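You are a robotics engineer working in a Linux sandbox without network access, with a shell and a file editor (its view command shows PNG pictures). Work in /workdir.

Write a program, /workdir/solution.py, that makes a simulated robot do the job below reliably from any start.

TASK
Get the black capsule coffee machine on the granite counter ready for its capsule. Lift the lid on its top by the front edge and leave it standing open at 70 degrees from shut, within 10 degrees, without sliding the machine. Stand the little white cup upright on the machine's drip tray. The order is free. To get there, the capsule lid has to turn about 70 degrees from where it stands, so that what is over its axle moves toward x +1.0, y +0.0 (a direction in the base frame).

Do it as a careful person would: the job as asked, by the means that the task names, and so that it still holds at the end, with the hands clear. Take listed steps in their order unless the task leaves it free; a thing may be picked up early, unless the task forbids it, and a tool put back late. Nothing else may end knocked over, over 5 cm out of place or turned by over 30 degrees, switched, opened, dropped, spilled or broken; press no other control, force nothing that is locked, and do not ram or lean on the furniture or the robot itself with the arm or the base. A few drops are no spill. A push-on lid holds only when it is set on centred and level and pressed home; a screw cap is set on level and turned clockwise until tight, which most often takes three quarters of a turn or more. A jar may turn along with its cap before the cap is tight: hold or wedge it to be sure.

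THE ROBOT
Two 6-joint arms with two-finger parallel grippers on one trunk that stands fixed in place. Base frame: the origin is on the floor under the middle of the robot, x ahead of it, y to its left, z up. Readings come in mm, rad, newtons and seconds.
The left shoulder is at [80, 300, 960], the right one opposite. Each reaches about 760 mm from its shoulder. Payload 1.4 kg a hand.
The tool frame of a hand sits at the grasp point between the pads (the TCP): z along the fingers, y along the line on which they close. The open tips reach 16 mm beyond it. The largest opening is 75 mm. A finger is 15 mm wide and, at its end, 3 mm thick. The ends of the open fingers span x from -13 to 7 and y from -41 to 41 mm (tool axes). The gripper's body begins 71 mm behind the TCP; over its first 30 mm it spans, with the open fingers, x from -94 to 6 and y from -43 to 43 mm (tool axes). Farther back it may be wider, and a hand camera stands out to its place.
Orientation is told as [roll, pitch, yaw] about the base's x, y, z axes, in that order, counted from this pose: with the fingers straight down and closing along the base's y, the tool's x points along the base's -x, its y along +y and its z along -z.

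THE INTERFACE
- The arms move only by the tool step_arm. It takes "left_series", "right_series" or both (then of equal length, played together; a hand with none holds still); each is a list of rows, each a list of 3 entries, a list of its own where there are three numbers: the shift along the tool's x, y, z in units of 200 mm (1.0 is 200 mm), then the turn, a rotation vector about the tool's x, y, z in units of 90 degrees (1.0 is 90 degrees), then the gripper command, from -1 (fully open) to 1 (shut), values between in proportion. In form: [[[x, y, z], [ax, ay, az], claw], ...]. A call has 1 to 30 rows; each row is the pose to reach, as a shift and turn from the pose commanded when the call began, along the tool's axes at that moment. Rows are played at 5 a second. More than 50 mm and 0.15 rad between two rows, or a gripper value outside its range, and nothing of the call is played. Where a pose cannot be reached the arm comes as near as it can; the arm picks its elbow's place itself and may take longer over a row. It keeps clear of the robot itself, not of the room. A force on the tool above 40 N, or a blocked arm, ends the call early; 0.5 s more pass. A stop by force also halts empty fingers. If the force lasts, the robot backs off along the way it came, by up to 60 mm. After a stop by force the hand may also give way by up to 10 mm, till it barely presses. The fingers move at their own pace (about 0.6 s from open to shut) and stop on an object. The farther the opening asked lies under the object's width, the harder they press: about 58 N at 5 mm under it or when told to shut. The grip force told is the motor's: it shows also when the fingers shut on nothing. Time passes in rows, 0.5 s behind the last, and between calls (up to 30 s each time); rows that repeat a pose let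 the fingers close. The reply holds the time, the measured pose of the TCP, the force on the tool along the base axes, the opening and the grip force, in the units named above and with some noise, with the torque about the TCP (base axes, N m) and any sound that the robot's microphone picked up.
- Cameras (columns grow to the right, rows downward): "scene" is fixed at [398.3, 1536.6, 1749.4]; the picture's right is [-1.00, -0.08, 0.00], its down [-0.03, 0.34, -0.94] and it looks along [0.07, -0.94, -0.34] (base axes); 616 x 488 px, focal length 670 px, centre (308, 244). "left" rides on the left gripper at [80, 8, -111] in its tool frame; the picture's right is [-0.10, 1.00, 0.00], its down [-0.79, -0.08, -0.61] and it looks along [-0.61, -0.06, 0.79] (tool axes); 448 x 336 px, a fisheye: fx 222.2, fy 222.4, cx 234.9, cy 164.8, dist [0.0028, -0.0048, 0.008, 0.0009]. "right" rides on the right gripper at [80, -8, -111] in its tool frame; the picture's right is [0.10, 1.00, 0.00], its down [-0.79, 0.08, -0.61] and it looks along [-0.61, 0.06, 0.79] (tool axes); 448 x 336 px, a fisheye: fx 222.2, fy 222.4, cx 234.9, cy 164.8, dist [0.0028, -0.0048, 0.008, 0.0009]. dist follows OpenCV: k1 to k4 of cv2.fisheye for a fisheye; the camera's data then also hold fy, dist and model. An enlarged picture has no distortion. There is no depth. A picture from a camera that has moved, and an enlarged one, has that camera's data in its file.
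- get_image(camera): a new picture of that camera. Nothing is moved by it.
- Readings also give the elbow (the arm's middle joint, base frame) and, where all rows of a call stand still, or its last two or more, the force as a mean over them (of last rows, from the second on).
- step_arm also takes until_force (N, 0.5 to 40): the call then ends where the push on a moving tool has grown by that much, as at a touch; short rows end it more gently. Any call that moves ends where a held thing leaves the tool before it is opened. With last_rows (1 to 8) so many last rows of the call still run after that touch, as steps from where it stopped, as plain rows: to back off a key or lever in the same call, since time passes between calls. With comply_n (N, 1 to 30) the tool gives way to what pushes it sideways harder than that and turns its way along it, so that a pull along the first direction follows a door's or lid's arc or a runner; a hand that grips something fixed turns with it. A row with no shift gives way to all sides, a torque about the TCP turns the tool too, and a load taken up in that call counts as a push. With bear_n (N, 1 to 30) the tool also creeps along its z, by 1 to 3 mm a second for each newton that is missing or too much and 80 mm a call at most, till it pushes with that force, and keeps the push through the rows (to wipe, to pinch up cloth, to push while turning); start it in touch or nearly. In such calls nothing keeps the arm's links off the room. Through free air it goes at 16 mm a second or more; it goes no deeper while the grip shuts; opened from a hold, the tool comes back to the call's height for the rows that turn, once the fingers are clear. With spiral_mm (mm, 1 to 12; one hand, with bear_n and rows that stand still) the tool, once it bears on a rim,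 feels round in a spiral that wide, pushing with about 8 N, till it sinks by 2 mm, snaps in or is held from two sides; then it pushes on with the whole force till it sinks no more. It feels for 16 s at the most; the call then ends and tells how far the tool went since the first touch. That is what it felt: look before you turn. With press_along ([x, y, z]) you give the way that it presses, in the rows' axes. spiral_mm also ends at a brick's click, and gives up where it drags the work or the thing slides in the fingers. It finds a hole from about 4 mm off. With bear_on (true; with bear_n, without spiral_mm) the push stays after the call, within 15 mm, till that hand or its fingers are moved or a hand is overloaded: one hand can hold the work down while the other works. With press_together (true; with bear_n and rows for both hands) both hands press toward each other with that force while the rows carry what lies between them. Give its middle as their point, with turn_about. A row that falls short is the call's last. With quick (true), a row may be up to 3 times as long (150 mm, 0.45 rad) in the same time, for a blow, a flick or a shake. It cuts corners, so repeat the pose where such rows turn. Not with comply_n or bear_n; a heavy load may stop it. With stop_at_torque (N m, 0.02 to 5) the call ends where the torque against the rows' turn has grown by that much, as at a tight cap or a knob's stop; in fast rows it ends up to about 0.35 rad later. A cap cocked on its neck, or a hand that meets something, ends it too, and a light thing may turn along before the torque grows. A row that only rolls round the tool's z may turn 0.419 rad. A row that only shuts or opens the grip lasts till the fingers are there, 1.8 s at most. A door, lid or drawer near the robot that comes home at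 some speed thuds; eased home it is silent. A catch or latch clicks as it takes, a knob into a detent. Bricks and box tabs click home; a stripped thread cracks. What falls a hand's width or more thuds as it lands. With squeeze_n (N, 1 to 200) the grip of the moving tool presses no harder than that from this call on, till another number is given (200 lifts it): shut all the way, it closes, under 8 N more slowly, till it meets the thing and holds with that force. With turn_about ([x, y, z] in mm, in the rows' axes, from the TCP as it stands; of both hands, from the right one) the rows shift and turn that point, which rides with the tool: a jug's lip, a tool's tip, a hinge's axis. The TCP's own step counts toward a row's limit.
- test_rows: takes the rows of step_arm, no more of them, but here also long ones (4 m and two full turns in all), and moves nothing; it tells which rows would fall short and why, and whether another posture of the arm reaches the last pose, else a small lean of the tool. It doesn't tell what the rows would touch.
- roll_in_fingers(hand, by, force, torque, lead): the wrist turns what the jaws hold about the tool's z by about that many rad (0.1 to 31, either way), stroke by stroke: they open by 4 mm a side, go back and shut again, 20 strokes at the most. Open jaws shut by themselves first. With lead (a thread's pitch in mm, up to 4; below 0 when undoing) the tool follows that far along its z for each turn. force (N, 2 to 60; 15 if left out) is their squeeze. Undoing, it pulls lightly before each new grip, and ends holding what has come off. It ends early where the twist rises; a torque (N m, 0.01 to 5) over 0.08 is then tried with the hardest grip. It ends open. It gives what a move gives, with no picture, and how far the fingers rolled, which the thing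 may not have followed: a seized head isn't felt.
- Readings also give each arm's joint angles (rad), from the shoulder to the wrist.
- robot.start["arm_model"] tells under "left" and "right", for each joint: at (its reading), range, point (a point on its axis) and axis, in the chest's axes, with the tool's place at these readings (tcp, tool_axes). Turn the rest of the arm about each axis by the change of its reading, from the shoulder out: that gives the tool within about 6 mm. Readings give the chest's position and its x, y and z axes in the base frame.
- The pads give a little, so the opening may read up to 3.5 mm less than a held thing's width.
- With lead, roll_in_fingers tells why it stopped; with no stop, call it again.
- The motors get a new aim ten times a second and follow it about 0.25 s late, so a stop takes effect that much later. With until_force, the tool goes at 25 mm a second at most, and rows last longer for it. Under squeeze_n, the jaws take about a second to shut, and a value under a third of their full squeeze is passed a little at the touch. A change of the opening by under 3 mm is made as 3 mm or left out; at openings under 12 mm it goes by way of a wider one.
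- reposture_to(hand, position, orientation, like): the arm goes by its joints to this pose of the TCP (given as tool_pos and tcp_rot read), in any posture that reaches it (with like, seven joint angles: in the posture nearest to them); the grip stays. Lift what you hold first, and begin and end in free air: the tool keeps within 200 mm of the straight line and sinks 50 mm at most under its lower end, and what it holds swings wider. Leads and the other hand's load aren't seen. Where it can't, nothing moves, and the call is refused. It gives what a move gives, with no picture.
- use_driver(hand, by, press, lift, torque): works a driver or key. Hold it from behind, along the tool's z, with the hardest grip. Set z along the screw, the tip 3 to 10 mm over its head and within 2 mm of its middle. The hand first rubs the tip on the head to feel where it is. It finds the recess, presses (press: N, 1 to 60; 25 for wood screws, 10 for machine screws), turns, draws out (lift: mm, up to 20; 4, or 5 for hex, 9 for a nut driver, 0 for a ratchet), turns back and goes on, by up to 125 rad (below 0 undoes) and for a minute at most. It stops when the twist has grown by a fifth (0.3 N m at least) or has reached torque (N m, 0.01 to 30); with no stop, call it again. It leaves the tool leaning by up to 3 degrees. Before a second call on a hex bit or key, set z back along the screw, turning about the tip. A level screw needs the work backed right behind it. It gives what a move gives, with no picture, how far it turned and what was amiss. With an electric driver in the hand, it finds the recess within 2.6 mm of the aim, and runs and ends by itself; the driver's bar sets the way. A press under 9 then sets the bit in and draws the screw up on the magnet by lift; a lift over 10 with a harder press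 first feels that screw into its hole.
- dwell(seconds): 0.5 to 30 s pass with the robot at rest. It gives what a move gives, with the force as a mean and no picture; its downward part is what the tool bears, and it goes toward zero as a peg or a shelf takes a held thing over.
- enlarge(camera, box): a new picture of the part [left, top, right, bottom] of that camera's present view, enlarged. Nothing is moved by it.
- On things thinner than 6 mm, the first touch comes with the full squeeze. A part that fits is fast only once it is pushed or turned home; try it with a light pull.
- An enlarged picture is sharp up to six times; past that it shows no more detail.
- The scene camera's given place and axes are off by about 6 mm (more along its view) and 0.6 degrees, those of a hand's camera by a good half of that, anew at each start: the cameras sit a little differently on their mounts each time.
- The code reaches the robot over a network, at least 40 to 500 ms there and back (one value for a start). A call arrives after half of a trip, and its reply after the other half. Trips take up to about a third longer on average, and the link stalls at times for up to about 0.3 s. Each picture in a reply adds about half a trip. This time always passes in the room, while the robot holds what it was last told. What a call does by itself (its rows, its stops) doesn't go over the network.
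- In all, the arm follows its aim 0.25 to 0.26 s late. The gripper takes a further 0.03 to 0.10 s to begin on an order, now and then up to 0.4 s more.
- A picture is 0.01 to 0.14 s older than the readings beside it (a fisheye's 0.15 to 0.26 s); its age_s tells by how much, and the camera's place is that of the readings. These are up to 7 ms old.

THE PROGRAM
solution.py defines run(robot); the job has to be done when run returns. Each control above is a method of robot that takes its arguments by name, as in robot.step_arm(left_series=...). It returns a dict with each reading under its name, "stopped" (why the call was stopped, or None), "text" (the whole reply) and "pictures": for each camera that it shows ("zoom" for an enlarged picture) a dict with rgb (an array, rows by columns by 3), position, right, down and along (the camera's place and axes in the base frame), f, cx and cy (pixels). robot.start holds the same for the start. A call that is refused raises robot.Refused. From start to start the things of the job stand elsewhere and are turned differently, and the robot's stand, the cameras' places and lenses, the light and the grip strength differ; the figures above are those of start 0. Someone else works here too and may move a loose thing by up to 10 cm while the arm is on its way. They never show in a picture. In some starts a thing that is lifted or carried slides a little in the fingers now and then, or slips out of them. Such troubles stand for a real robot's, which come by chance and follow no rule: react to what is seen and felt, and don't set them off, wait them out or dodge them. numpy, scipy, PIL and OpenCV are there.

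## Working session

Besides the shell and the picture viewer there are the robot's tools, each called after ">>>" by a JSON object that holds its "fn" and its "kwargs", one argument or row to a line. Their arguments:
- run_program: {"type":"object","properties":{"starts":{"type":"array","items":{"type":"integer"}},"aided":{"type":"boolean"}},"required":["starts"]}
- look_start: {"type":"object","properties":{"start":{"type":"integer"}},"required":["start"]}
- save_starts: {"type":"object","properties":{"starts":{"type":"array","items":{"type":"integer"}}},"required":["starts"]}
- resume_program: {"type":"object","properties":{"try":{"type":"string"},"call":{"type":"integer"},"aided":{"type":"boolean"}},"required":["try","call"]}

Start 0 reads:
time_s: 0.0
left_tool_pos: [396.9, 297.3, 886.6]
left_tcp_rot: [-0.009, 0.002, -0.012]
left_ft_force: [-0.7, -0.5, -0.6]
left_wrist_torque: [-0.04, 0.01, 0.0]
left_width: 75.0
left_gripper_force: 0.0
left_joint angles: [0.005, 0.466, 0.0, 1.623, 1.054, 1.562, -0.005]
left_elbow: [199.1, 299.0, 1196.0]
right_tool_pos: [397.5, -299.4, 885.5]
right_tcp_rot: [-0.007, -0.005, 0.011]
right_ft_force: [0.1, -0.4, 0.2]
right_wrist_torque: [-0.03, 0.0, 0.01]
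right_width: 75.0
right_gripper_force: 0.0
right_joint angles: [0.005, 0.464, 0.0, 1.628, 1.045, 1.578, -0.005]
right_elbow: [198.1, -299.0, 1196.1]
chest position: [-0.1, 0.1, 960.2]
chest axes: [[1.0, 0.0, 0.0], [0.0, 1.0, 0.0], [0.0, 0.0, 1.0]]
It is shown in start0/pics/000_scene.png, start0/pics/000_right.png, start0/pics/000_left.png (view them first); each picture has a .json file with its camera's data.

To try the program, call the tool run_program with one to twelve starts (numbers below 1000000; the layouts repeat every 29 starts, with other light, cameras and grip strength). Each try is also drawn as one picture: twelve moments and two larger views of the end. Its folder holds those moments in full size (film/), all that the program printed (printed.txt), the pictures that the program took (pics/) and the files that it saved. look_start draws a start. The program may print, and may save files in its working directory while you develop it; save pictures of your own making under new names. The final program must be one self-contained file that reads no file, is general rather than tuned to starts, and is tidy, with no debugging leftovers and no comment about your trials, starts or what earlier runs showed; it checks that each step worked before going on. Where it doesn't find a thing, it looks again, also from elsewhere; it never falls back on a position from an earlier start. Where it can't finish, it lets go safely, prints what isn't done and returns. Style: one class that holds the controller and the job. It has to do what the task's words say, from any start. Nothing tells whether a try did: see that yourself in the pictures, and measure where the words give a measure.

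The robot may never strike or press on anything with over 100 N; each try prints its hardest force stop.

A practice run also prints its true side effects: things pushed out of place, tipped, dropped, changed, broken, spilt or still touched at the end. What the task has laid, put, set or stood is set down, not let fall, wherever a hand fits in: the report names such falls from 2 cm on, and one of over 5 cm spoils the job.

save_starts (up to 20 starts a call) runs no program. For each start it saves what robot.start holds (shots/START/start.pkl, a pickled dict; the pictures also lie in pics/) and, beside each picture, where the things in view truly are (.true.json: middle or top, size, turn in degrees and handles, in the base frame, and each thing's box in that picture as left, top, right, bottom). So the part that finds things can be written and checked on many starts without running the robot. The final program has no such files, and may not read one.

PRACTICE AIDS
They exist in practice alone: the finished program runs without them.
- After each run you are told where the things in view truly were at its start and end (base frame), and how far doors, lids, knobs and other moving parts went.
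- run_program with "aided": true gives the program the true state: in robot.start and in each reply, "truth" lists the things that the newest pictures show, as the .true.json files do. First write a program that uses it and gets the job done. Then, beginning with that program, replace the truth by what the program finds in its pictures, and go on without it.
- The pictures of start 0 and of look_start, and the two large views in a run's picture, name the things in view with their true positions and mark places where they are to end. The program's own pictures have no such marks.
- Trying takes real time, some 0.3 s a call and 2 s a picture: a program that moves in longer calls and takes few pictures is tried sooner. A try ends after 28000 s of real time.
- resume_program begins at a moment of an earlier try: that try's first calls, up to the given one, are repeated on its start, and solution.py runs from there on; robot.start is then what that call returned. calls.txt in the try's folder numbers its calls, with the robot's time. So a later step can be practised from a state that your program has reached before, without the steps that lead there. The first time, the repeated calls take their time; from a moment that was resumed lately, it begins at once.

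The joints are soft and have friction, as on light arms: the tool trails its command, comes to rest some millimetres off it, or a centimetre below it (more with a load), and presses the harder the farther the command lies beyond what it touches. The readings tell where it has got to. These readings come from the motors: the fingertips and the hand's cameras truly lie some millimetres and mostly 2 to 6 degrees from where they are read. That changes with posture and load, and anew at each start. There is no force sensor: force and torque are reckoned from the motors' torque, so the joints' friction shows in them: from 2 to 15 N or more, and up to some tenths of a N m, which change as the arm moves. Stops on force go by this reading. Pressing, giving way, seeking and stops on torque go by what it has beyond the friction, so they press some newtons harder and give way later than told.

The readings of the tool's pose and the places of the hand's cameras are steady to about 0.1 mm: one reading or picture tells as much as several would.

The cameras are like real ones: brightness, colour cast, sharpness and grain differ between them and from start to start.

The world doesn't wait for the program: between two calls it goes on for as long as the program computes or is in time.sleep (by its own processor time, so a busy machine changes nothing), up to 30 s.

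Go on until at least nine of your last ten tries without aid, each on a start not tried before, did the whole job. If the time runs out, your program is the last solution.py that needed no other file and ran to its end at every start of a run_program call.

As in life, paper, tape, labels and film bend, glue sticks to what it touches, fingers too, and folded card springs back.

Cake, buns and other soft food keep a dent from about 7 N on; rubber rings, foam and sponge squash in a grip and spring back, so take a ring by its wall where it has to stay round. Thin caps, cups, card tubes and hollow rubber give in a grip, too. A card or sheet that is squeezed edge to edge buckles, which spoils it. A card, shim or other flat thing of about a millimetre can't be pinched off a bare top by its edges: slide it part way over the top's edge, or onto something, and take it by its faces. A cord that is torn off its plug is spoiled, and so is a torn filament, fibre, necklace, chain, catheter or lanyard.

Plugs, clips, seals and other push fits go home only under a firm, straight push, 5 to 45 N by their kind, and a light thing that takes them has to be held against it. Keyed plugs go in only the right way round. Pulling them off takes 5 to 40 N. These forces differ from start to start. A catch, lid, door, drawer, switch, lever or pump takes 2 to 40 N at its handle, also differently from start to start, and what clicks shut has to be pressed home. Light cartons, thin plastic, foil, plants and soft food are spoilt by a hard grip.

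```bash
cd /workdir && ls -laR . | head -50 && cat start0/pics/*.json && nproc && free -g && python3 -c "import cv2, scipy, numpy; print(cv2.__version__, scipy.__version__, numpy.__version__)"; pip list 2>/dev/null
```

```text
.:
total 16
drwxr-xr-x  4 agent agent 4096 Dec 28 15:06 .
drwxr-xr-x 22 root  root  4096 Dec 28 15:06 ..
drwxr-xr-x  2 agent agent 4096 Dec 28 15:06 pics
drwxr-xr-x  3 agent agent 4096 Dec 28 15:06 start0

./pics:
total 8
drwxr-xr-x 2 agent agent 4096 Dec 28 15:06 .
drwxr-xr-x 4 agent agent 4096 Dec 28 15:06 ..

./start0:
total 12
drwxr-xr-x 3 agent agent 4096 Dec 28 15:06 .
drwxr-xr-x 4 agent agent 4096 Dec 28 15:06 ..
drwxr-xr-x 2 agent agent 4096 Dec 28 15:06 pics

./start0/pics:
total 996
drwxr-xr-x 2 agent agent   4096 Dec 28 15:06 .
drwxr-xr-x 3 agent agent   4096 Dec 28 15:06 ..
-rw-r--r-- 1 agent agent    272 Jan  1  1970 000_left.json
-rw-r--r-- 1 agent agent 227450 Jan  1  1970 000_left.png
-rw-r--r-- 1 agent agent    272 Jan  1  1970 000_right.json
-rw-r--r-- 1 agent agent 225400 Jan  1  1970 000_right.png
-rw-r--r-- 1 agent agent    198 Jan  1  1970 000_scene.json
-rw-r--r-- 1 agent agent 538831 Jan  1  1970 000_scene.png
{"position": [316.7, 306.3, 997.4], "right": [0.1063, 0.9943, -0.0082], "down": [0.7873, -0.0791, 0.6115], "along": [0.6073, -0.0715, -0.7913], "f": 222.2, "cx": 234.9, "cy": 164.8, "fy": 222.4, "dist": [0.0028, -0.0048, 0.008, 0.0009], "model": "fisheye", "age_s": 0.203}{"position": [317.1, -308.0, 995.9], "right": [-0.1101, 0.9939, -0.0073], "down": [0.7837, 0.0913, 0.6145], "along": [0.6114, 0.0619, -0.7889], "f": 222.2, "cx": 234.9, "cy": 164.8, "fy": 222.4, "dist": [0.0028, -0.0048, 0.008, 0.0009], "model": "fisheye", "age_s": 0.189}{"position": [398.3, 1536.6, 1749.4], "right": [-0.9971, -0.0756, 0.0], "down": [-0.0256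, 0.3372, -0.9411], "along": [0.0712, -0.9384, -0.3382], "f": 670.4, "cx": 308.0, "cy": 244.0, "age_s": 0.038}2
               total        used        free      shared  buff/cache   available
Mem:               3           0           3           0           0           3
Swap:              0           0           0
4.12.0 1.16.1 2.3.5
```

View /workdir/start0/pics/000_scene.png

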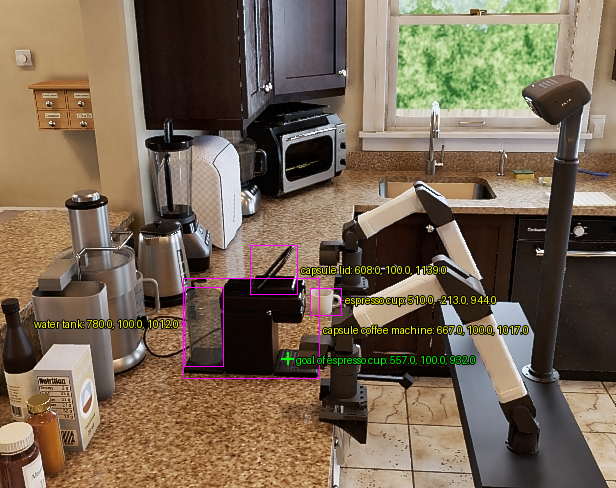

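View /workdir/start0/pics/000_right.png

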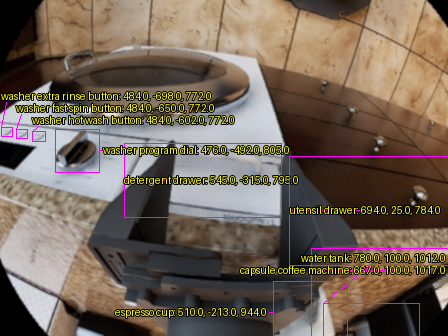

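View /workdir/start0/pics/000_left.png

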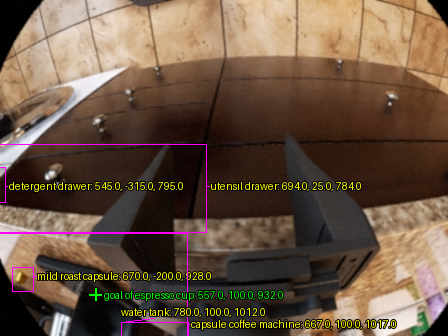

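>>> {"fn": "save_starts", "kwargs": {
  "starts": [0,1,2,3,4,5,6,7,8,9,10,11,12,13,14,15,16,17,18,19]
}}

```text
shots/0: start.pkl, pics/000_scene.true.json, pics/000_right.true.json, pics/000_left.true.json
shots/1: start.pkl, pics/000_scene.true.json, pics/000_right.true.json, pics/000_left.true.json
shots/2: start.pkl, pics/000_scene.true.json, pics/000_right.true.json, pics/000_left.true.json
shots/3: start.pkl, pics/000_scene.true.json, pics/000_right.true.json, pics/000_left.true.json
shots/4: start.pkl, pics/000_scene.true.json, pics/000_right.true.json, pics/000_left.true.json
shots/5: start.pkl, pics/000_scene.true.json, pics/000_right.true.json, pics/000_left.true.json
shots/6: start.pkl, pics/000_scene.true.json, pics/000_right.true.json, pics/000_left.true.json
shots/7: start.pkl, pics/000_scene.true.json, pics/000_right.true.json, pics/000_left.true.json
shots/8: start.pkl, pics/000_scene.true.json, pics/000_right.true.json, pics/000_left.true.json
shots/9: start.pkl, pics/000_scene.true.json, pics/000_right.true.json, pics/000_left.true.json
shots/10: start.pkl, pics/000_scene.true.json, pics/000_right.true.json, pics/000_left.true.json
shots/11: start.pkl, pics/000_scene.true.json, pics/000_right.true.json, pics/000_left.true.json
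shots/12: start.pkl, pics/000_scene.true.json, pics/000_right.true.json, pics/000_left.true.json
shots/13: start.pkl, pics/000_scene.true.json, pics/000_right.true.json, pics/000_left.true.json
shots/14: start.pkl, pics/000_scene.true.json, pics/000_right.true.json, pics/000_left.true.json
shots/15: start.pkl, pics/000_scene.true.json, pics/000_right.true.json, pics/000_left.true.json
shots/16: start.pkl, pics/000_scene.true.json, pics/000_right.true.json, pics/000_left.true.json
shots/17: start.pkl, pics/000_scene.true.json, pics/000_right.true.json, pics/000_left.true.json
shots/18: start.pkl, pics/000_scene.true.json, pics/000_right.true.json, pics/000_left.true.json
shots/19: start.pkl, pics/000_scene.true.json, pics/000_right.true.json, pics/000_left.true.json
```

```bash
cd /workdir && ls -R shots | head -40; cat shots/0/pics/*scene*.true.json
```

```text
shots:
0
1
10
11
12
13
14
15
16
17
18
19
2
3
4
5
6
7
8
9

shots/0:
pics
start.pkl

shots/0/pics:
000_left.json
000_left.png
000_left.true.json
000_right.json
000_right.png
000_right.true.json
000_scene.json
000_scene.png
000_scene.true.json

shots/1:
pics
start.pkl
{"time_s": 0.0, "things": [{"name": "capsule lid", "centre": [608.0, 100.0, 1139.0], "handles": [[564.0, 100.0, 1222.0]], "moves": "turns", "axis": [0.0, 1.0, 0.0], "pivot": [662.0, 100.0, 1127.0], "now": -0.0, "shut_open": [0.0, 75.0], "box": [250, 245, 297, 294]}, {"name": "espresso cup", "centre": [510.0, -213.0, 944.0], "size": [91.0, 66.0, 58.0], "yaw": -179.0, "tilt": 0, "foot_top_z": [915.0, 973.0], "handles": [[470.0, -214.0, 946.0]], "box": [310, 288, 341, 315]}, {"name": "coffee machine drip tray", "top": [557.0, 100.0, 932.0], "size": [90.0, 90.0], "yaw": -90.0}, {"name": "detergent drawer", "centre": [545.0, -315.0, 795.0], "handles": [[461.0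, -315.0, 788.0]], "moves": "slides", "axis": [-1.0, 0.0, 0.0], "now": 0.0, "shut_open": [0.0, 150.0]}, {"name": "washer program dial", "centre": [476.0, -492.0, 805.0], "handles": [[467.0, -492.0, 805.0]], "moves": "turns", "axis": [1.0, 0.0, 0.0], "pivot": [485.0, -492.0, 805.0], "now": -0.0, "shut_open": [0.0, 310.0]}, {"name": "mild roast capsule", "centre": [670.0, -200.0, 928.0], "size": [35.0, 35.0, 27.0], "yaw": 0.0, "tilt": 0, "foot_top_z": [915.0, 942.0]}, {"name": "washer hot wash button", "centre": [484.0, -602.0, 772.0], "handles": [[482.0, -602.0, 772.0]], "moves": "slides", "axis": [1.0, 0.0, 0.0], "now": -0.0, "shut_open": [0.0, 2.0]}, {"name": "capsule coffee machine", "centre": [667.0, 100.0, 1017.0], "size": [120.0, 323.0, 205.0], "yaw": -90.0, "tilt": 0, "foot_top_z": [915.0, 1120.0], "box": [183, 278, 319, 378]}, {"name": "washer fast spin button", "centre": [484.0, -650.0, 772.0], "handles": [[482.0, -650.0, 772.0]], "moves": "slides", "axis": [1.0, 0.0, 0.0], "now": -0.0, "shut_open": [0.0, 2.0]}, {"name": "utensil drawer", "centre": [694.0, 25.0, 784.0], "handles": [[468.0, 25.0, 801.0]], "moves": "slides", "axis": [-1.0, 0.0, 0.0], "now": 0.0, "shut_open": [0.0, 440.0]}, {"name": "washer extra rinse button", "centre": [484.0, -698.0, 772.0], "handles": [[482.0, -698.0, 772.0]], "moves": "slides", "axis": [1.0, 0.0, 0.0], "now": -0.0, "shut_open": [0.0, 2.0]}, {"name": "water tank", "centre": [780.0, 100.0, 1012.0], "size": [88.0, 84.0, 170.0], "yaw": -90.0, "tilt": 0, "foot_top_z": [927.0, 1097.0], "box": [185, 287, 223, 366]}]}
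```

>>> {"fn": "save_starts", "kwargs": {
  "starts": [20,21,22,23,24,25,26,27,28,29,30,31,32,33,34,35,36,37,38,39]
}}

```text
shots/20: start.pkl, pics/000_scene.true.json, pics/000_right.true.json, pics/000_left.true.json
shots/21: start.pkl, pics/000_scene.true.json, pics/000_right.true.json, pics/000_left.true.json
shots/22: start.pkl, pics/000_scene.true.json, pics/000_right.true.json, pics/000_left.true.json
shots/23: start.pkl, pics/000_scene.true.json, pics/000_right.true.json, pics/000_left.true.json
shots/24: start.pkl, pics/000_scene.true.json, pics/000_right.true.json, pics/000_left.true.json
shots/25: start.pkl, pics/000_scene.true.json, pics/000_right.true.json, pics/000_left.true.json
shots/26: start.pkl, pics/000_scene.true.json, pics/000_right.true.json, pics/000_left.true.json
shots/27: start.pkl, pics/000_scene.true.json, pics/000_right.true.json, pics/000_left.true.json
shots/28: start.pkl, pics/000_scene.true.json, pics/000_right.true.json, pics/000_left.true.json
shots/29: start.pkl, pics/000_scene.true.json, pics/000_right.true.json, pics/000_left.true.json
shots/30: start.pkl, pics/000_scene.true.json, pics/000_right.true.json, pics/000_left.true.json
shots/31: start.pkl, pics/000_scene.true.json, pics/000_right.true.json, pics/000_left.true.json
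shots/32: start.pkl, pics/000_scene.true.json, pics/000_right.true.json, pics/000_left.true.json
shots/33: start.pkl, pics/000_scene.true.json, pics/000_right.true.json, pics/000_left.true.json
shots/34: start.pkl, pics/000_scene.true.json, pics/000_right.true.json, pics/000_left.true.json
shots/35: start.pkl, pics/000_scene.true.json, pics/000_right.true.json, pics/000_left.true.json
shots/36: start.pkl, pics/000_scene.true.json, pics/000_right.true.json, pics/000_left.true.json
shots/37: start.pkl, pics/000_scene.true.json, pics/000_right.true.json, pics/000_left.true.json
shots/38: start.pkl, pics/000_scene.true.json, pics/000_right.true.json, pics/000_left.true.json
shots/39: start.pkl, pics/000_scene.true.json, pics/000_right.true.json, pics/000_left.true.json
```

```bash
cd /workdir && cat > /tmp/a.py <<'E'
import json,pickle,glob,numpy as np
for s in range(40):
    try: d=pickle.load(open(f'shots/{s}/start.pkl','rb'))
    except Exception as e: print(s,e); continue
    T={}
    for f in glob.glob(f'shots/{s}/pics/*.true.json'):
        for t in json.load(open(f))['things']: T[t['name']]=t
    m=T.get('capsule coffee machine');l=T.get('capsule lid');c=T.get('espresso cup');tr=T.get('coffee machine drip tray')
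    caps=[(k,v['centre']) for k,v in T.items() if 'capsule' in k and 'lid' not in k and 'machine' not in k]
    print(s,'M',m['centre'],m['yaw'],m['size'],'lid',l['handles'],l['pivot'],l['now'],'cup',c['centre'],c['yaw'],c['size'],'tray',tr['top'],caps)
    p=d['pictures']['scene']
    print('    cam',p['position'],p['along'],p['f'],'L',d['left_tool_pos'],'R',d['right_tool_pos'], d['chest position'], T.get('utensil drawer',{}).get('handles'),T.get('utensil drawer',{}).get('axis'))
d=pickle.load(open(f'shots/0/start.pkl','rb'))
for k,v in d.items():
    if k!='pictures': print(k,repr(v))
print({k:v for k,v in d['pictures']['left'].items() if k!='rgb'})
E
python3 /tmp/a.py
```

```text
0 M [667.0, 100.0, 1017.0] -90.0 [120.0, 323.0, 205.0] lid [[564.0, 100.0, 1222.0]] [662.0, 100.0, 1127.0] -0.0 cup [510.0, -213.0, 944.0] -179.0 [91.0, 66.0, 58.0] tray [557.0, 100.0, 932.0] [('mild roast capsule', [670.0, -200.0, 928.0])]
    cam [ 398.3 1536.6 1749.4] [ 0.0712 -0.9384 -0.3382] 670.4 L [396.9, 297.3, 886.6] R [397.5, -299.4, 885.5] [-0.1, 0.1, 960.2] [[468.0, 25.0, 801.0]] [-1.0, 0.0, 0.0]
1 M [667.0, 100.0, 1017.0] -90.0 [120.0, 323.0, 205.0] lid [[564.0, 100.0, 1222.0]] [662.0, 100.0, 1127.0] -0.0 cup [536.0, -39.0, 944.0] -93.0 [91.0, 66.0, 58.0] tray [557.0, 100.0, 932.0] []
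    cam [ 683.8 -856.8 1361.5] [-0.2026  0.9673 -0.1524] 611.9 L [397.4, 297.4, 886.1] R [397.2, -299.8, 885.6] [-0.0, -0.0, 959.9] [[468.0, 25.0, 801.0]] [-1.0, 0.0, 0.0]
2 M [667.0, 100.0, 1017.0] -90.0 [120.0, 323.0, 205.0] lid [[564.0, 100.0, 1222.0]] [662.0, 100.0, 1127.0] -0.0 cup [506.0, -206.0, 944.0] -130.0 [91.0, 66.0, 58.0] tray [557.0, 100.0, 932.0] [('mild roast capsule', [670.0, -200.0, 928.0])]
    cam [  144.  -1127.8  1656.4] [ 0.2608  0.8724 -0.4133] 598.1 L [397.2, 297.7, 885.5] R [307.4, -299.8, 884.4] [-0.0, -0.0, 960.2] [[468.0, 25.0, 801.0]] [-1.0, 0.0, 0.0]
3 M [667.0, 100.0, 1017.0] -90.0 [120.0, 323.0, 205.0] lid [[564.0, 100.0, 1222.0]] [662.0, 100.0, 1127.0] -0.0 cup [561.0, -88.0, 944.0] -92.0 [91.0, 66.0, 58.0] tray [557.0, 100.0, 932.0] [('mild roast capsule', [670.0, -200.0, 928.0])]
    cam [ 353.8 -821.5 1500.4] [ 0.1612  0.9429 -0.2914] 618.1 L [397.2, 299.6, 886.4] R [400.4, -297.4, 885.6] [-0.1, 0.0, 959.9] [[468.0, 25.0, 801.0]] [-1.0, 0.0, 0.0]
4 M [667.0, 100.0, 1017.0] -90.0 [120.0, 323.0, 205.0] lid [[564.0, 100.0, 1222.0]] [662.0, 100.0, 1127.0] -0.0 cup [600.0, -51.0, 944.0] -58.0 [91.0, 66.0, 58.0] tray [557.0, 100.0, 932.0] [('mild roast capsule', [670.0, -200.0, 928.0])]
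    cam [  422.7 -1193.5  1529.5] [ 0.0691  0.9712 -0.2279] 670.4 L [393.6, 300.2, 889.0] R [401.1, -299.3, 888.7] [0.0, -0.1, 959.9] [[468.0, 25.0, 801.0]] [-1.0, 0.0, 0.0]
5 M [667.0, 100.0, 1017.0] -90.0 [120.0, 323.0, 205.0] lid [[564.0, 100.0, 1222.0]] [662.0, 100.0, 1127.0] -0.0 cup [548.0, -191.0, 944.0] -87.0 [91.0, 66.0, 58.0] tray [557.0, 100.0, 932.0] [('mild roast capsule', [670.0, -200.0, 928.0])]
    cam [  358.1 -1195.3  1503.9] [ 0.1074  0.9631 -0.2469] 670.4 L [396.4, 297.2, 885.7] R [394.3, -300.3, 884.8] [-0.0, -0.0, 960.1] [[468.0, 25.0, 801.0]] [-1.0, 0.0, 0.0]
6 M [667.0, 200.0, 1017.0] -90.0 [120.0, 323.0, 205.0] lid [[564.0, 200.0, 1222.0]] [662.0, 200.0, 1127.0] -0.0 cup [522.0, -87.0, 944.0] -37.0 [91.0, 66.0, 58.0] tray [557.0, 200.0, 932.0] [('mild roast capsule', [670.0, -100.0, 928.0])]
    cam [ 519.1 -847.4 1465. ] [-0.0597  0.9639 -0.2595] 617.7 L [399.1, 299.2, 886.3] R [398.0, -300.3, 885.8] [-0.0, 0.2, 960.1] [[468.0, 125.0, 801.0]] [-1.0, 0.0, 0.0]
7 M [667.0, 200.0, 1017.0] -90.0 [120.0, 323.0, 205.0] lid [[564.0, 200.0, 1222.0]] [662.0, 200.0, 1127.0] -0.0 cup [513.0, -77.0, 944.0] -43.0 [91.0, 66.0, 58.0] tray [557.0, 200.0, 932.0] [('mild roast capsule', [670.0, -100.0, 928.0])]
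    cam [ 521.5 -812.4 1553.6] [-0.0614  0.9363 -0.3459] 609.8 L [393.9, 301.4, 889.2] R [401.4, -299.4, 888.2] [0.1, 0.2, 960.0] [[468.0, 125.0, 801.0]] [-1.0, 0.0, 0.0]
8 M [667.0, 100.0, 1017.0] -90.0 [120.0, 323.0, 205.0] lid [[564.0, 100.0, 1222.0]] [662.0, 100.0, 1127.0] -0.0 cup [508.0, -29.0, 944.0] 138.0 [91.0, 66.0, 58.0] tray [557.0, 100.0, 932.0] [('mild roast capsule', [670.0, -200.0, 928.0])]
    cam [ 624.6 -839.7 1452. ] [-0.1524  0.9617 -0.2279] 647.8 L [396.4, 297.6, 886.1] R [397.8, -298.3, 885.6] [0.2, 0.1, 960.0] [[468.0, 25.0, 801.0]] [-1.0, 0.0, 0.0]
9 M [667.0, 100.0, 1017.0] -90.0 [120.0, 323.0, 205.0] lid [[564.0, 100.0, 1222.0]] [662.0, 100.0, 1127.0] -0.0 cup [545.0, -61.0, 944.0] 159.0 [91.0, 66.0, 58.0] tray [557.0, 100.0, 932.0] []
    cam [ 465.  -828.5 1517.9] [ 0.0374  0.952  -0.3038] 630.1 L [395.3, 300.7, 893.0] R [401.1, -299.4, 890.7] [-0.1, -0.1, 959.9] [[468.0, 25.0, 801.0]] [-1.0, 0.0, 0.0]
10 M [667.0, 100.0, 1017.0] -90.0 [120.0, 323.0, 205.0] lid [[564.0, 100.0, 1222.0]] [662.0, 100.0, 1127.0] -0.0 cup [525.0, -51.0, 944.0] -156.0 [91.0, 66.0, 58.0] tray [557.0, 100.0, 932.0] [('mild roast capsule', [670.0, -200.0, 928.0])]
    cam [  568.6 -1195.   1527.9] [-0.0603  0.9718 -0.228 ] 670.4 L [398.0, 297.7, 885.9] R [394.5, -300.0, 885.4] [0.2, -0.1, 959.9] [[468.0, 25.0, 801.0]] [-1.0, 0.0, 0.0]
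11 M [667.0, 100.0, 1017.0] -90.0 [120.0, 323.0, 205.0] lid [[564.0, 100.0, 1222.0]] [662.0, 100.0, 1127.0] -0.0 cup [509.0, -189.0, 944.0] 131.0 [91.0, 66.0, 58.0] tray [557.0, 100.0, 932.0] [('mild roast capsule', [670.0, -200.0, 928.0])]
    cam [ 625.7 1182.5 1528.3] [-0.091  -0.9597 -0.2659] 670.4 L [396.5, 297.0, 887.4] R [399.6, -299.7, 887.9] [-0.0, 0.0, 959.9] [[468.0, 25.0, 801.0]] [-1.0, 0.0, 0.0]
12 M [667.0, 100.0, 1017.0] -90.0 [120.0, 323.0, 205.0] lid [[564.0, 100.0, 1222.0]] [662.0, 100.0, 1127.0] -0.0 cup [517.0, -182.0, 944.0] 100.0 [91.0, 66.0, 58.0] tray [557.0, 100.0, 932.0] [('mild roast capsule', [670.0, -200.0, 928.0])]
    cam [ 583.9 -868.7 1363.2] [-0.1397  0.9712 -0.1929] 539.8 L [399.7, 296.2, 889.0] R [394.5, -299.5, 885.6] [-0.0, 0.2, 960.0] [[468.0, 25.0, 801.0]] [-1.0, 0.0, 0.0]
13 M [667.0, 100.0, 1017.0] -90.0 [120.0, 323.0, 205.0] lid [[564.0, 100.0, 1222.0]] [662.0, 100.0, 1127.0] -0.0 cup [555.0, -74.0, 944.0] 142.0 [91.0, 66.0, 58.0] tray [557.0, 100.0, 932.0] []
    cam [ 426.1 -870.5 1379.9] [ 0.0775  0.9852 -0.1531] 665.3 L [397.2, 297.3, 885.8] R [393.9, -298.5, 885.3] [0.1, 0.2, 960.0] [[468.0, 25.0, 801.0]] [-1.0, 0.0, 0.0]
14 M [667.0, 100.0, 1017.0] -90.0 [120.0, 323.0, 205.0] lid [[564.0, 100.0, 1222.0]] [662.0, 100.0, 1127.0] -0.0 cup [527.0, -252.0, 944.0] 6.0 [91.0, 66.0, 58.0] tray [557.0, 100.0, 932.0] [('mild roast capsule', [670.0, -200.0, 928.0])]
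    cam [ 375.9 -852.1 1515.2] [ 0.0983  0.923  -0.3721] 495.0 L [401.1, 297.7, 888.4] R [306.7, -299.7, 884.4] [-0.0, 0.0, 960.0] [[468.0, 25.0, 801.0]] [-1.0, 0.0, 0.0]
15 M [667.0, 100.0, 1017.0] -90.0 [120.0, 323.0, 205.0] lid [[564.0, 100.0, 1222.0]] [662.0, 100.0, 1127.0] -0.0 cup [588.0, -82.0, 944.0] -96.0 [91.0, 66.0, 58.0] tray [557.0, 100.0, 932.0] [('mild roast capsule', [670.0, -200.0, 928.0])]
    cam [ 499.  -816.8 1556.8] [ 0.0179  0.9298 -0.3677] 578.1 L [396.8, 297.3, 886.0] R [397.8, -299.4, 885.6] [-0.0, -0.1, 960.0] [[468.0, 25.0, 801.0]] [-1.0, 0.0, 0.0]
16 M [667.0, 100.0, 1017.0] -90.0 [120.0, 323.0, 205.0] lid [[564.0, 100.0, 1222.0]] [662.0, 100.0, 1127.0] -0.0 cup [548.0, -114.0, 944.0] -104.0 [91.0, 66.0, 58.0] tray [557.0, 100.0, 932.0] [('mild roast capsule', [670.0, -200.0, 928.0])]
    cam [  382.2 -1203.   1479.5] [ 0.0906  0.977  -0.193 ] 670.4 L [397.7, 297.2, 886.4] R [397.7, -299.5, 885.6] [0.1, -0.1, 959.9] [[468.0, 25.0, 801.0]] [-1.0, 0.0, 0.0]
17 M [667.0, 200.0, 1017.0] -90.0 [120.0, 323.0, 205.0] lid [[564.0, 200.0, 1222.0]] [662.0, 200.0, 1127.0] -0.0 cup [584.0, -162.0, 944.0] -43.0 [91.0, 66.0, 58.0] tray [557.0, 200.0, 932.0] [('mild roast capsule', [670.0, -100.0, 928.0])]
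    cam [ 951.5  740.6 1437.8] [-0.5447 -0.7887 -0.2852] 457.1 L [399.2, 300.3, 888.8] R [400.7, -300.1, 888.4] [-0.0, 0.1, 959.9] [[468.0, 125.0, 801.0]] [-1.0, 0.0, 0.0]
18 M [667.0, 150.0, 1017.0] -90.0 [120.0, 323.0, 205.0] lid [[564.0, 150.0, 1222.0]] [662.0, 150.0, 1127.0] -0.0 cup [525.0, -169.0, 944.0] -178.0 [91.0, 66.0, 58.0] tray [557.0, 150.0, 932.0] [('mild roast capsule', [670.0, -150.0, 928.0])]
    cam [-494.8 1182.5 1737.9] [ 0.5968 -0.7155 -0.363 ] 670.4 L [399.9, 296.6, 889.1] R [397.1, -299.4, 885.5] [-0.2, -0.1, 959.9] [[468.0, 75.0, 801.0]] [-1.0, 0.0, 0.0]
19 M [667.0, 200.0, 1017.0] -90.0 [120.0, 323.0, 205.0] lid [[564.0, 200.0, 1222.0]] [662.0, 200.0, 1127.0] -0.0 cup [521.0, -189.0, 944.0] -142.0 [91.0, 66.0, 58.0] tray [557.0, 200.0, 932.0] [('mild roast capsule', [670.0, -100.0, 928.0])]
    cam [1000.7 1043.9 1635. ] [-0.4323 -0.8131 -0.39  ] 670.4 L [397.4, 297.4, 885.9] R [397.1, -299.8, 885.4] [-0.1, -0.0, 959.9] [[468.0, 125.0, 801.0]] [-1.0, 0.0, 0.0]
20 M [667.0, 150.0, 1017.0] -90.0 [120.0, 323.0, 205.0] lid [[564.0, 150.0, 1222.0]] [662.0, 150.0, 1127.0] -0.0 cup [502.0, -219.0, 944.0] -82.0 [91.0, 66.0, 58.0] tray [557.0, 150.0, 932.0] [('mild roast capsule', [670.0, -150.0, 928.0])]
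    cam [-629.1 1002.6 1857.7] [ 0.6599 -0.6155 -0.4309] 670.4 L [397.9, 301.0, 887.4] R [399.3, -300.8, 886.2] [0.0, -0.0, 960.0] [[468.0, 75.0, 801.0]] [-1.0, 0.0, 0.0]
21 M [667.0, 100.0, 1017.0] -90.0 [120.0, 323.0, 205.0] lid [[564.0, 100.0, 1222.0]] [662.0, 100.0, 1127.0] -0.0 cup [670.0, -114.0, 944.0] -52.0 [91.0, 66.0, 58.0] tray [557.0, 100.0, 932.0] [('mild roast capsule', [670.0, -200.0, 928.0])]
    cam [ 661.4 -853.6 1415.1] [-0.1415  0.9619 -0.2338] 559.4 L [397.9, 301.3, 887.7] R [400.6, -299.7, 887.4] [0.1, 0.1, 960.1] [[468.0, 25.0, 801.0]] [-1.0, 0.0, 0.0]
22 M [667.0, 200.0, 1017.0] -90.0 [120.0, 323.0, 205.0] lid [[564.0, 200.0, 1222.0]] [662.0, 200.0, 1127.0] -0.0 cup [518.0, -161.0, 944.0] -16.0 [91.0, 66.0, 58.0] tray [557.0, 200.0, 932.0] [('mild roast capsule', [670.0, -100.0, 928.0])]
    cam [ 582.4  869.  1336.4] [-0.0731 -0.9846 -0.159 ] 443.2 L [397.1, 296.9, 886.4] R [397.9, -299.7, 885.7] [0.1, 0.1, 959.9] [[468.0, 125.0, 801.0]] [-1.0, 0.0, 0.0]
23 M [667.0, 100.0, 1017.0] -90.0 [120.0, 323.0, 205.0] lid [[564.0, 100.0, 1222.0]] [662.0, 100.0, 1127.0] -0.0 cup [563.0, -53.0, 944.0] -40.0 [91.0, 66.0, 58.0] tray [557.0, 100.0, 932.0] []
    cam [ 697.3 -861.6 1340. ] [-0.2102  0.9685 -0.1338] 607.7 L [397.3, 297.3, 886.5] R [398.7, -299.3, 885.6] [-0.1, -0.0, 960.1] [[468.0, 25.0, 801.0]] [-1.0, 0.0, 0.0]
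24 M [667.0, 100.0, 1017.0] -90.0 [120.0, 323.0, 205.0] lid [[564.0, 100.0, 1222.0]] [662.0, 100.0, 1127.0] -0.0 cup [622.0, -65.0, 944.0] 33.0 [91.0, 66.0, 58.0] tray [557.0, 100.0, 932.0] [('mild roast capsule', [670.0, -200.0, 928.0])]
    cam [  601.3 -1182.7  1560.9] [-0.0627  0.9611 -0.2691] 670.4 L [397.1, 300.9, 888.6] R [401.0, -300.0, 888.0] [0.0, -0.1, 960.0] [[468.0, 25.0, 801.0]] [-1.0, 0.0, 0.0]
25 M [667.0, 150.0, 1017.0] -90.0 [120.0, 323.0, 205.0] lid [[564.0, 150.0, 1222.0]] [662.0, 150.0, 1127.0] -0.0 cup [530.0, -201.0, 944.0] -136.0 [91.0, 66.0, 58.0] tray [557.0, 150.0, 932.0] [('mild roast capsule', [670.0, -150.0, 928.0])]
    cam [1008.5  688.8 1455.7] [-0.6064 -0.7379 -0.2962] 484.3 L [400.3, 304.1, 891.2] R [399.9, -299.6, 887.9] [-0.1, 0.1, 959.9] [[468.0, 75.0, 801.0]] [-1.0, 0.0, 0.0]
26 M [667.0, 200.0, 1017.0] -90.0 [120.0, 323.0, 205.0] lid [[564.0, 200.0, 1222.0]] [662.0, 200.0, 1127.0] -0.0 cup [538.0, -200.0, 944.0] -26.0 [91.0, 66.0, 58.0] tray [557.0, 200.0, 932.0] [('mild roast capsule', [670.0, -100.0, 928.0])]
    cam [ 857.5  732.3 1551. ] [-0.4322 -0.7864 -0.4414] 481.7 L [397.7, 297.5, 886.1] R [398.3, -300.1, 885.4] [-0.0, -0.3, 960.0] [[468.0, 125.0, 801.0]] [-1.0, 0.0, 0.0]
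27 M [667.0, 100.0, 1017.0] -90.0 [120.0, 323.0, 205.0] lid [[564.0, 100.0, 1222.0]] [662.0, 100.0, 1127.0] -0.0 cup [642.0, -36.0, 944.0] 146.0 [91.0, 66.0, 58.0] tray [557.0, 100.0, 932.0] [('mild roast capsule', [670.0, -200.0, 928.0])]
    cam [ 667.2 -859.9 1383.4] [-0.1493  0.9727 -0.1776] 608.0 L [396.5, 297.3, 885.9] R [398.0, -299.8, 885.5] [0.0, -0.1, 960.0] [[468.0, 25.0, 801.0]] [-1.0, 0.0, 0.0]
28 M [667.0, 100.0, 1017.0] -90.0 [120.0, 323.0, 205.0] lid [[564.0, 100.0, 1222.0]] [662.0, 100.0, 1127.0] -0.0 cup [532.0, -235.0, 944.0] 3.0 [91.0, 66.0, 58.0] tray [557.0, 100.0, 932.0] [('mild roast capsule', [670.0, -200.0, 928.0])]
    cam [ 425.2 -902.1 1348. ] [ 0.0371  0.981  -0.1905] 533.9 L [398.2, 299.7, 885.3] R [306.8, -299.4, 884.4] [0.0, 0.1, 959.9] [[468.0, 25.0, 801.0]] [-1.0, 0.0, 0.0]
29 M [667.0, 100.0, 1017.0] -90.0 [120.0, 323.0, 205.0] lid [[564.0, 100.0, 1222.0]] [662.0, 100.0, 1127.0] -0.0 cup [510.0, -213.0, 944.0] -179.0 [91.0, 66.0, 58.0] tray [557.0, 100.0, 932.0] [('mild roast capsule', [670.0, -200.0, 928.0])]
    cam [ 570.1  845.3 1449.2] [-0.0595 -0.96   -0.2738] 520.2 L [396.9, 297.0, 886.3] R [397.7, -299.7, 885.7] [-0.1, -0.0, 960.0] [[468.0, 25.0, 801.0]] [-1.0, 0.0, 0.0]
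30 M [667.0, 100.0, 1017.0] -90.0 [120.0, 323.0, 205.0] lid [[564.0, 100.0, 1222.0]] [662.0, 100.0, 1127.0] -0.0 cup [536.0, -39.0, 944.0] -93.0 [91.0, 66.0, 58.0] tray [557.0, 100.0, 932.0] []
    cam [ 638.5 -868.2 1343.8] [-0.1561  0.9784 -0.1353] 613.8 L [397.7, 297.2, 886.4] R [397.2, -299.9, 885.6] [-0.0, 0.2, 959.9] [[468.0, 25.0, 801.0]] [-1.0, 0.0, 0.0]
31 M [667.0, 100.0, 1017.0] -90.0 [120.0, 323.0, 205.0] lid [[564.0, 100.0, 1222.0]] [662.0, 100.0, 1127.0] -0.0 cup [506.0, -206.0, 944.0] -130.0 [91.0, 66.0, 58.0] tray [557.0, 100.0, 932.0] [('mild roast capsule', [670.0, -200.0, 928.0])]
    cam [ 523.3 -877.5 1457.3] [-0.0693  0.9518 -0.2989] 522.1 L [397.3, 297.7, 885.5] R [307.4, -299.8, 884.6] [-0.2, 0.0, 960.1] [[468.0, 25.0, 801.0]] [-1.0, 0.0, 0.0]
32 M [667.0, 100.0, 1017.0] -90.0 [120.0, 323.0, 205.0] lid [[564.0, 100.0, 1222.0]] [662.0, 100.0, 1127.0] -0.0 cup [561.0, -88.0, 944.0] -92.0 [91.0, 66.0, 58.0] tray [557.0, 100.0, 932.0] [('mild roast capsule', [670.0, -200.0, 928.0])]
    cam [ 608.8 -851.6 1436.8] [-0.1185  0.9663 -0.2285] 613.0 L [397.2, 299.6, 886.6] R [400.5, -297.4, 885.9] [0.3, 0.0, 960.0] [[468.0, 25.0, 801.0]] [-1.0, 0.0, 0.0]
33 M [667.0, 100.0, 1017.0] -90.0 [120.0, 323.0, 205.0] lid [[564.0, 100.0, 1222.0]] [662.0, 100.0, 1127.0] -0.0 cup [600.0, -51.0, 944.0] -58.0 [91.0, 66.0, 58.0] tray [557.0, 100.0, 932.0] [('mild roast capsule', [670.0, -200.0, 928.0])]
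    cam [  638.1 -1168.4  1600.4] [-0.0899  0.9508 -0.2966] 670.4 L [393.5, 300.2, 889.0] R [401.1, -299.4, 888.8] [0.1, -0.1, 960.0] [[468.0, 25.0, 801.0]] [-1.0, 0.0, 0.0]
34 M [667.0, 100.0, 1017.0] -90.0 [120.0, 323.0, 205.0] lid [[564.0, 100.0, 1222.0]] [662.0, 100.0, 1127.0] -0.0 cup [548.0, -191.0, 944.0] -87.0 [91.0, 66.0, 58.0] tray [557.0, 100.0, 932.0] [('mild roast capsule', [670.0, -200.0, 928.0])]
    cam [ 618.2 -856.5 1424.4] [-0.1543  0.9526 -0.2622] 525.3 L [396.4, 297.5, 885.6] R [394.0, -300.4, 884.9] [0.1, -0.1, 960.0] [[468.0, 25.0, 801.0]] [-1.0, 0.0, 0.0]
35 M [667.0, 200.0, 1017.0] -90.0 [120.0, 323.0, 205.0] lid [[564.0, 200.0, 1222.0]] [662.0, 200.0, 1127.0] -0.0 cup [522.0, -87.0, 944.0] -37.0 [91.0, 66.0, 58.0] tray [557.0, 200.0, 932.0] [('mild roast capsule', [670.0, -100.0, 928.0])]
    cam [ 596.2 -856.4 1412.9] [-0.1418  0.9679 -0.2073] 626.2 L [399.0, 299.2, 886.1] R [397.7, -300.4, 885.7] [-0.1, -0.2, 960.0] [[468.0, 125.0, 801.0]] [-1.0, 0.0, 0.0]
36 M [667.0, 200.0, 1017.0] -90.0 [120.0, 323.0, 205.0] lid [[564.0, 200.0, 1222.0]] [662.0, 200.0, 1127.0] -0.0 cup [513.0, -77.0, 944.0] -43.0 [91.0, 66.0, 58.0] tray [557.0, 200.0, 932.0] [('mild roast capsule', [670.0, -100.0, 928.0])]
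    cam [ 530.6  874.8 1352.3] [-0.002  -0.9841 -0.1775] 452.3 L [393.8, 301.3, 889.3] R [401.3, -299.6, 888.2] [-0.0, 0.0, 960.0] [[468.0, 125.0, 801.0]] [-1.0, 0.0, 0.0]
37 M [667.0, 100.0, 1017.0] -90.0 [120.0, 323.0, 205.0] lid [[564.0, 100.0, 1222.0]] [662.0, 100.0, 1127.0] -0.0 cup [508.0, -29.0, 944.0] 138.0 [91.0, 66.0, 58.0] tray [557.0, 100.0, 932.0] [('mild roast capsule', [670.0, -200.0, 928.0])]
    cam [ 461.4 -819.9 1536. ] [ 0.0232  0.949  -0.3145] 649.4 L [396.2, 297.7, 886.4] R [397.6, -298.4, 885.5] [0.0, 0.1, 960.0] [[468.0, 25.0, 801.0]] [-1.0, 0.0, 0.0]
38 M [667.0, 100.0, 1017.0] -90.0 [120.0, 323.0, 205.0] lid [[564.0, 100.0, 1222.0]] [662.0, 100.0, 1127.0] -0.0 cup [545.0, -61.0, 944.0] 159.0 [91.0, 66.0, 58.0] tray [557.0, 100.0, 932.0] []
    cam [ 455.3 -833.7 1502.4] [ 0.0472  0.9566 -0.2877] 630.9 L [395.2, 300.7, 893.0] R [401.1, -299.3, 891.0] [-0.2, -0.1, 960.1] [[468.0, 25.0, 801.0]] [-1.0, 0.0, 0.0]
39 M [667.0, 100.0, 1017.0] -90.0 [120.0, 323.0, 205.0] lid [[564.0, 100.0, 1222.0]] [662.0, 100.0, 1127.0] -0.0 cup [525.0, -51.0, 944.0] -156.0 [91.0, 66.0, 58.0] tray [557.0, 100.0, 932.0] []
    cam [ 632.  -825.4 1508.3] [-0.1489  0.9405 -0.3053] 604.5 L [398.3, 297.8, 885.8] R [394.4, -299.9, 885.5] [0.1, -0.1, 959.9] [[468.0, 25.0, 801.0]] [-1.0, 0.0, 0.0]
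stopped None
text 'time_s: 0.0\nleft_tool_pos: [396.9, 297.3, 886.6]\nleft_tcp_rot: [-0.009, 0.002, -0.012]\nleft_ft_force: [-0.7, -0.5, -0.6]\nleft_wrist_torque: [-0.04, 0.01, 0.0]\nleft_width: 75.0\nleft_gripper_force: 0.0\nleft_joint angles: [0.005, 0.466, 0.0, 1.623, 1.054, 1.562, -0.005]\nleft_elbow: [199.1, 299.0, 1196.0]\nright_tool_pos: [397.5, -299.4, 885.5]\nright_tcp_rot: [-0.007, -0.005, 0.011]\nright_ft_force: [0.1, -0.4, 0.2]\nright_wrist_torque: [-0.03, 0.0, 0.01]\nright_width: 75.0\nright_gripper_force: 0.0\nright_joint angles: [0.005, 0.464, 0.0, 1.628, 1.045, 1.578, -0.005]\nright_elbow: [198.1, -299.0, 1196.1]\nchest position: [-0.1, 0.1, 960.2]\nchest axes: [[1.0, 0.0, 0.0], [0.0, 1.0, 0.0], [0.0, 0.0, 1.0]]'
time_s 0.0
left_tool_pos [396.9, 297.3, 886.6]
left_tcp_rot [-0.009, 0.002, -0.012]
left_ft_force [-0.7, -0.5, -0.6]
left_wrist_torque [-0.04, 0.01, 0.0]
left_width 75.0
left_gripper_force 0.0
left_joint angles [0.005, 0.466, 0.0, 1.623, 1.054, 1.562, -0.005]
left_elbow [199.1, 299.0, 1196.0]
right_tool_pos [397.5, -299.4, 885.5]
right_tcp_rot [-0.007, -0.005, 0.011]
right_ft_force [0.1, -0.4, 0.2]
right_wrist_torque [-0.03, 0.0, 0.01]
right_width 75.0
right_gripper_force 0.0
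right_joint angles [0.005, 0.464, 0.0, 1.628, 1.045, 1.578, -0.005]
right_elbow [198.1, -299.0, 1196.1]
chest position [-0.1, 0.1, 960.2]
chest axes [[1.0, 0.0, 0.0], [0.0, 1.0, 0.0], [0.0, 0.0, 1.0]]
arm_model {'left': {'at': [0.00559, 0.46583, 0.0, 1.62316, 1.05383, 1.56294, -0.00611], 'range': [[-2.58309, 3.01942], [-1.53589, 2.05949], [0.0, 0.0], [0.03491, 3.05433], [-1.53589, 1.53589], [0.03491, 3.10669], [-2.05949, 2.05949]], 'point': [[60.0, 300.0, -40.9], [80.0, 299.9, 0.0], [80.0, 299.9, 0.0], [198.6, 299.2, 235.9], [441.1, 297.8, 166.6], [480.5, 297.6, 92.6], [441.0, 297.6, 57.3]], 'axis': [[0.0, 0.0, -1.0], [0.0056, 1.0, 0.0], [0.0, 0.0, 0.0], [0.0056, 1.0, 0.0], [0.0056, 1.0, 0.0], [1.0, -0.0056, -0.0013], [0.0014, 0.0079, 1.0]], 'slides': [False, False, False, False, False, False, False], 'tcp': [396.8, 297.1, -73.6], 'tool_axes': [[-0.9999, 0.0116, 0.0013], [0.0116, 0.9999, -0.0079], [-0.0014, -0.0079, -1.0]]}, 'right': {'at': [0.00506, 0.46408, 0.0, 1.62804, 1.04493, 1.5776, -0.00489], 'range': [[-2.58309, 3.01942], [-1.53589, 2.05949], [0.0, 0.0], [0.03491, 3.05433], [-1.53589, 1.53589], [0.03491, 3.10669], [-2.05949, 2.05949]], 'point': [[60.0, -300.0, -40.9], [80.0, -299.9, 0.0], [80.0, -299.9, 0.0], [198.2, -299.3, 236.1], [440.5, -298.0, 166.1], [480.3, -297.9, 92.3], [441.0, -298.3, 56.8]], 'axis': [[0.0, 0.0, 1.0], [-0.0051, 1.0, 0.0], [0.0, 0.0, 0.0], [-0.0051, 1.0, 0.0], [-0.0051, 1.0, 0.0], [-1.0, -0.0051, -0.0045], [0.0046, -0.0068, -1.0]], 'slides': [False, False, False, False, False, False, False], 'tcp': [397.6, -299.6, -74.4], 'tool_axes': [[-0.9999, -0.0099, -0.0045], [-0.0099, 0.9999, -0.0069], [0.0046, -0.0068, -1.0]]}}
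{'position': array([316.7, 306.3, 997.4]), 'right': array([ 0.1063,  0.9943, -0.0082]), 'down': array([ 0.7873, -0.0791,  0.6115]), 'along': array([ 0.6073, -0.0715, -0.7913]), 'f': 222.2, 'cx': 234.9, 'cy': 164.8, 'fy': 222.4, 'dist': array([ 0.0028, -0.0048,  0.008 ,  0.0009]), 'model': 'fisheye', 'age_s': 0.203}
```

```bash
cd /workdir && mkdir -p v && cat > /tmp/m.py <<'E'
import json,pickle,glob,numpy as np,cv2
def mont(ims,c):
    while len(ims)%c: ims.append(np.zeros_like(ims[0]))
    return np.vstack([np.hstack(ims[i:i+c]) for i in range(0,len(ims),c)])
ims=[]
for s in [1,2,6,8,18,21]:
    d=pickle.load(open(f'shots/{s}/start.pkl','rb'))
    ims.append(d['pictures']['scene']['rgb'][:,:,::-1])
cv2.imwrite('v/m1.png',mont(ims,3))
E
python3 /tmp/m.py
```

```text
(no output)
```

View /workdir/v/m1.png

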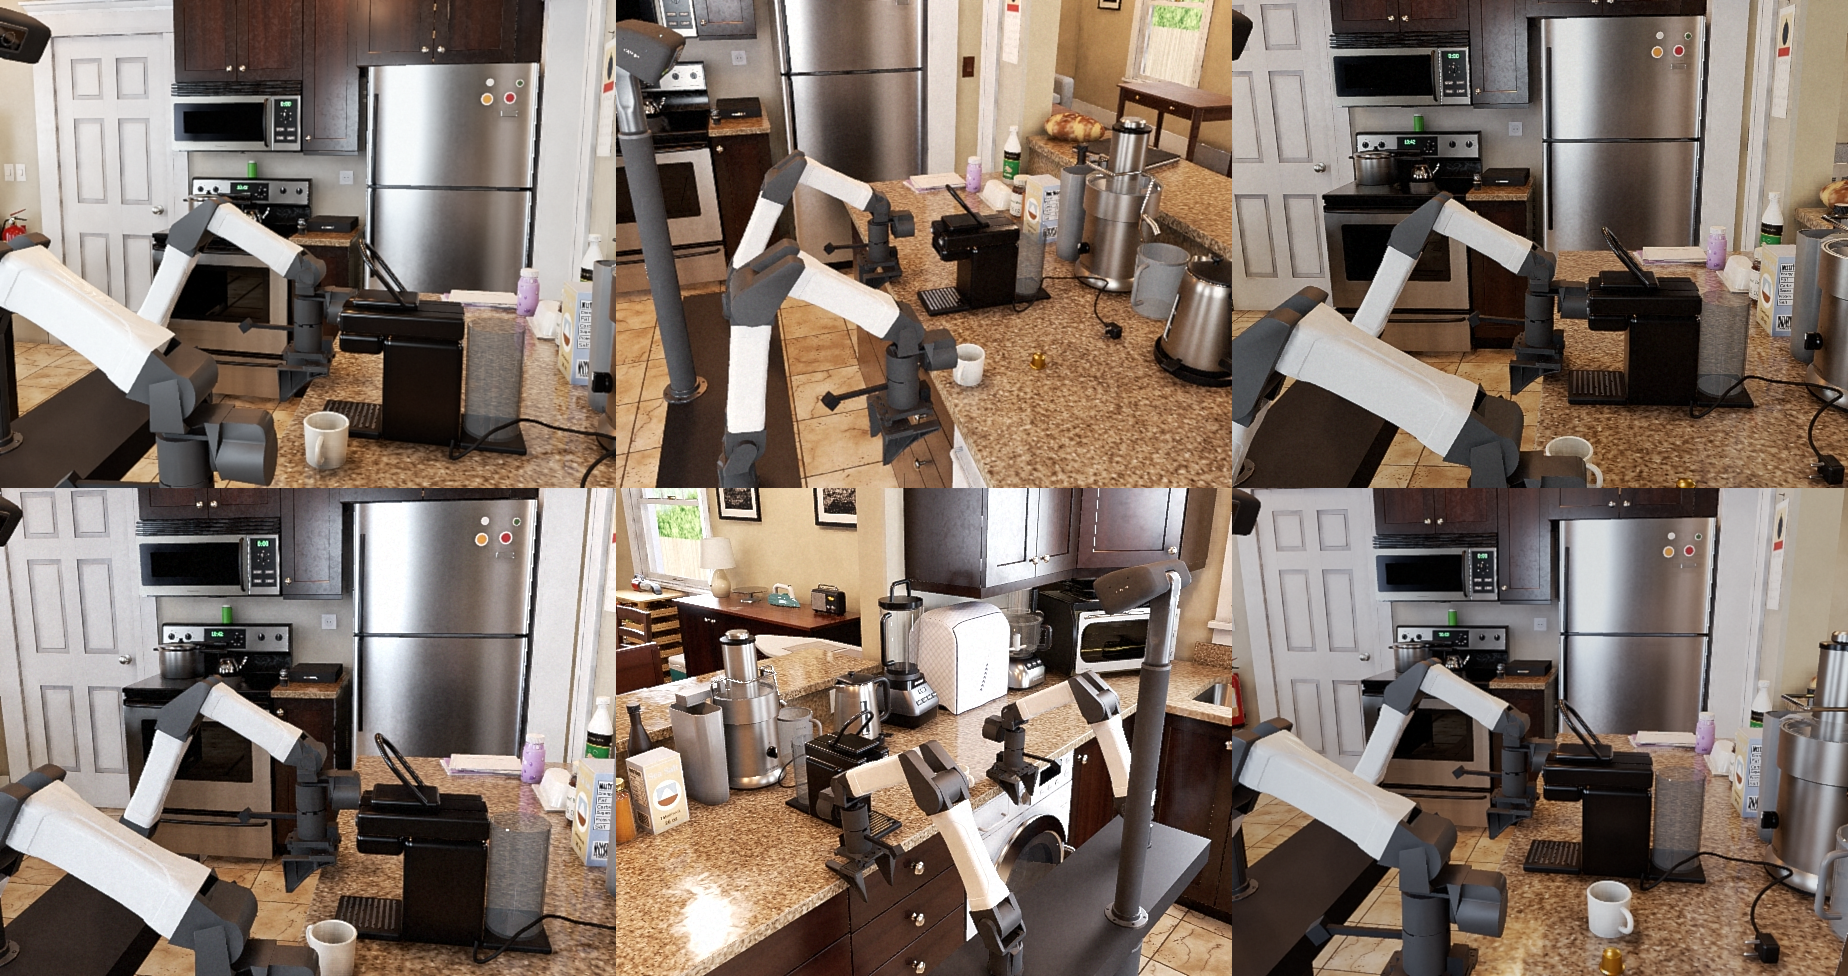

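```bash
cd /workdir && cat > solution.py <<'E'
import numpy as np, pickle
def proj(p,X):
    d=np.array(X,float)-p['position']; z=d@p['along']
    return np.array([p['cx']+p['f']*(d@p['right'])/z,p['cy']+p['f']*(d@p['down'])/z]),z
def run(robot):
    T={t['name']:t for t in robot.start['truth']} if isinstance(robot.start['truth'],list) else None
    print(type(robot.start['truth']), [m for m in dir(robot) if not m.startswith('_')])
    p=robot.start['pictures']['scene']
    m=np.array(T['capsule coffee machine']['centre'])
    out=[]
    for X,h in [(m+[0,0,50],200),(m+[-70,0,130],110),(m+[-90,0,-30],100),(T['espresso cup']['centre'],70),(np.array(robot.start['left_tool_pos'])+[10,0,80],140)]:
        c,z=proj(p,X); r=h*p['f']/z
        box=[int(max(0,c[0]-r*1.26)),int(max(0,c[1]-r)),int(min(616,c[0]+r*1.26)),int(min(488,c[1]+r))]
        try:
            o=robot.enlarge(camera='scene',box=box)
            print(box,o['text'],{k:(v if k!='rgb' else v.shape) for k,v in o['pictures']['zoom'].items()})
            out.append(o['pictures']['zoom'])
        except robot.Refused as e: print('refused',e)
    pickle.dump(out,open('zooms.pkl','wb'))
E
```

```text
(no output)
```

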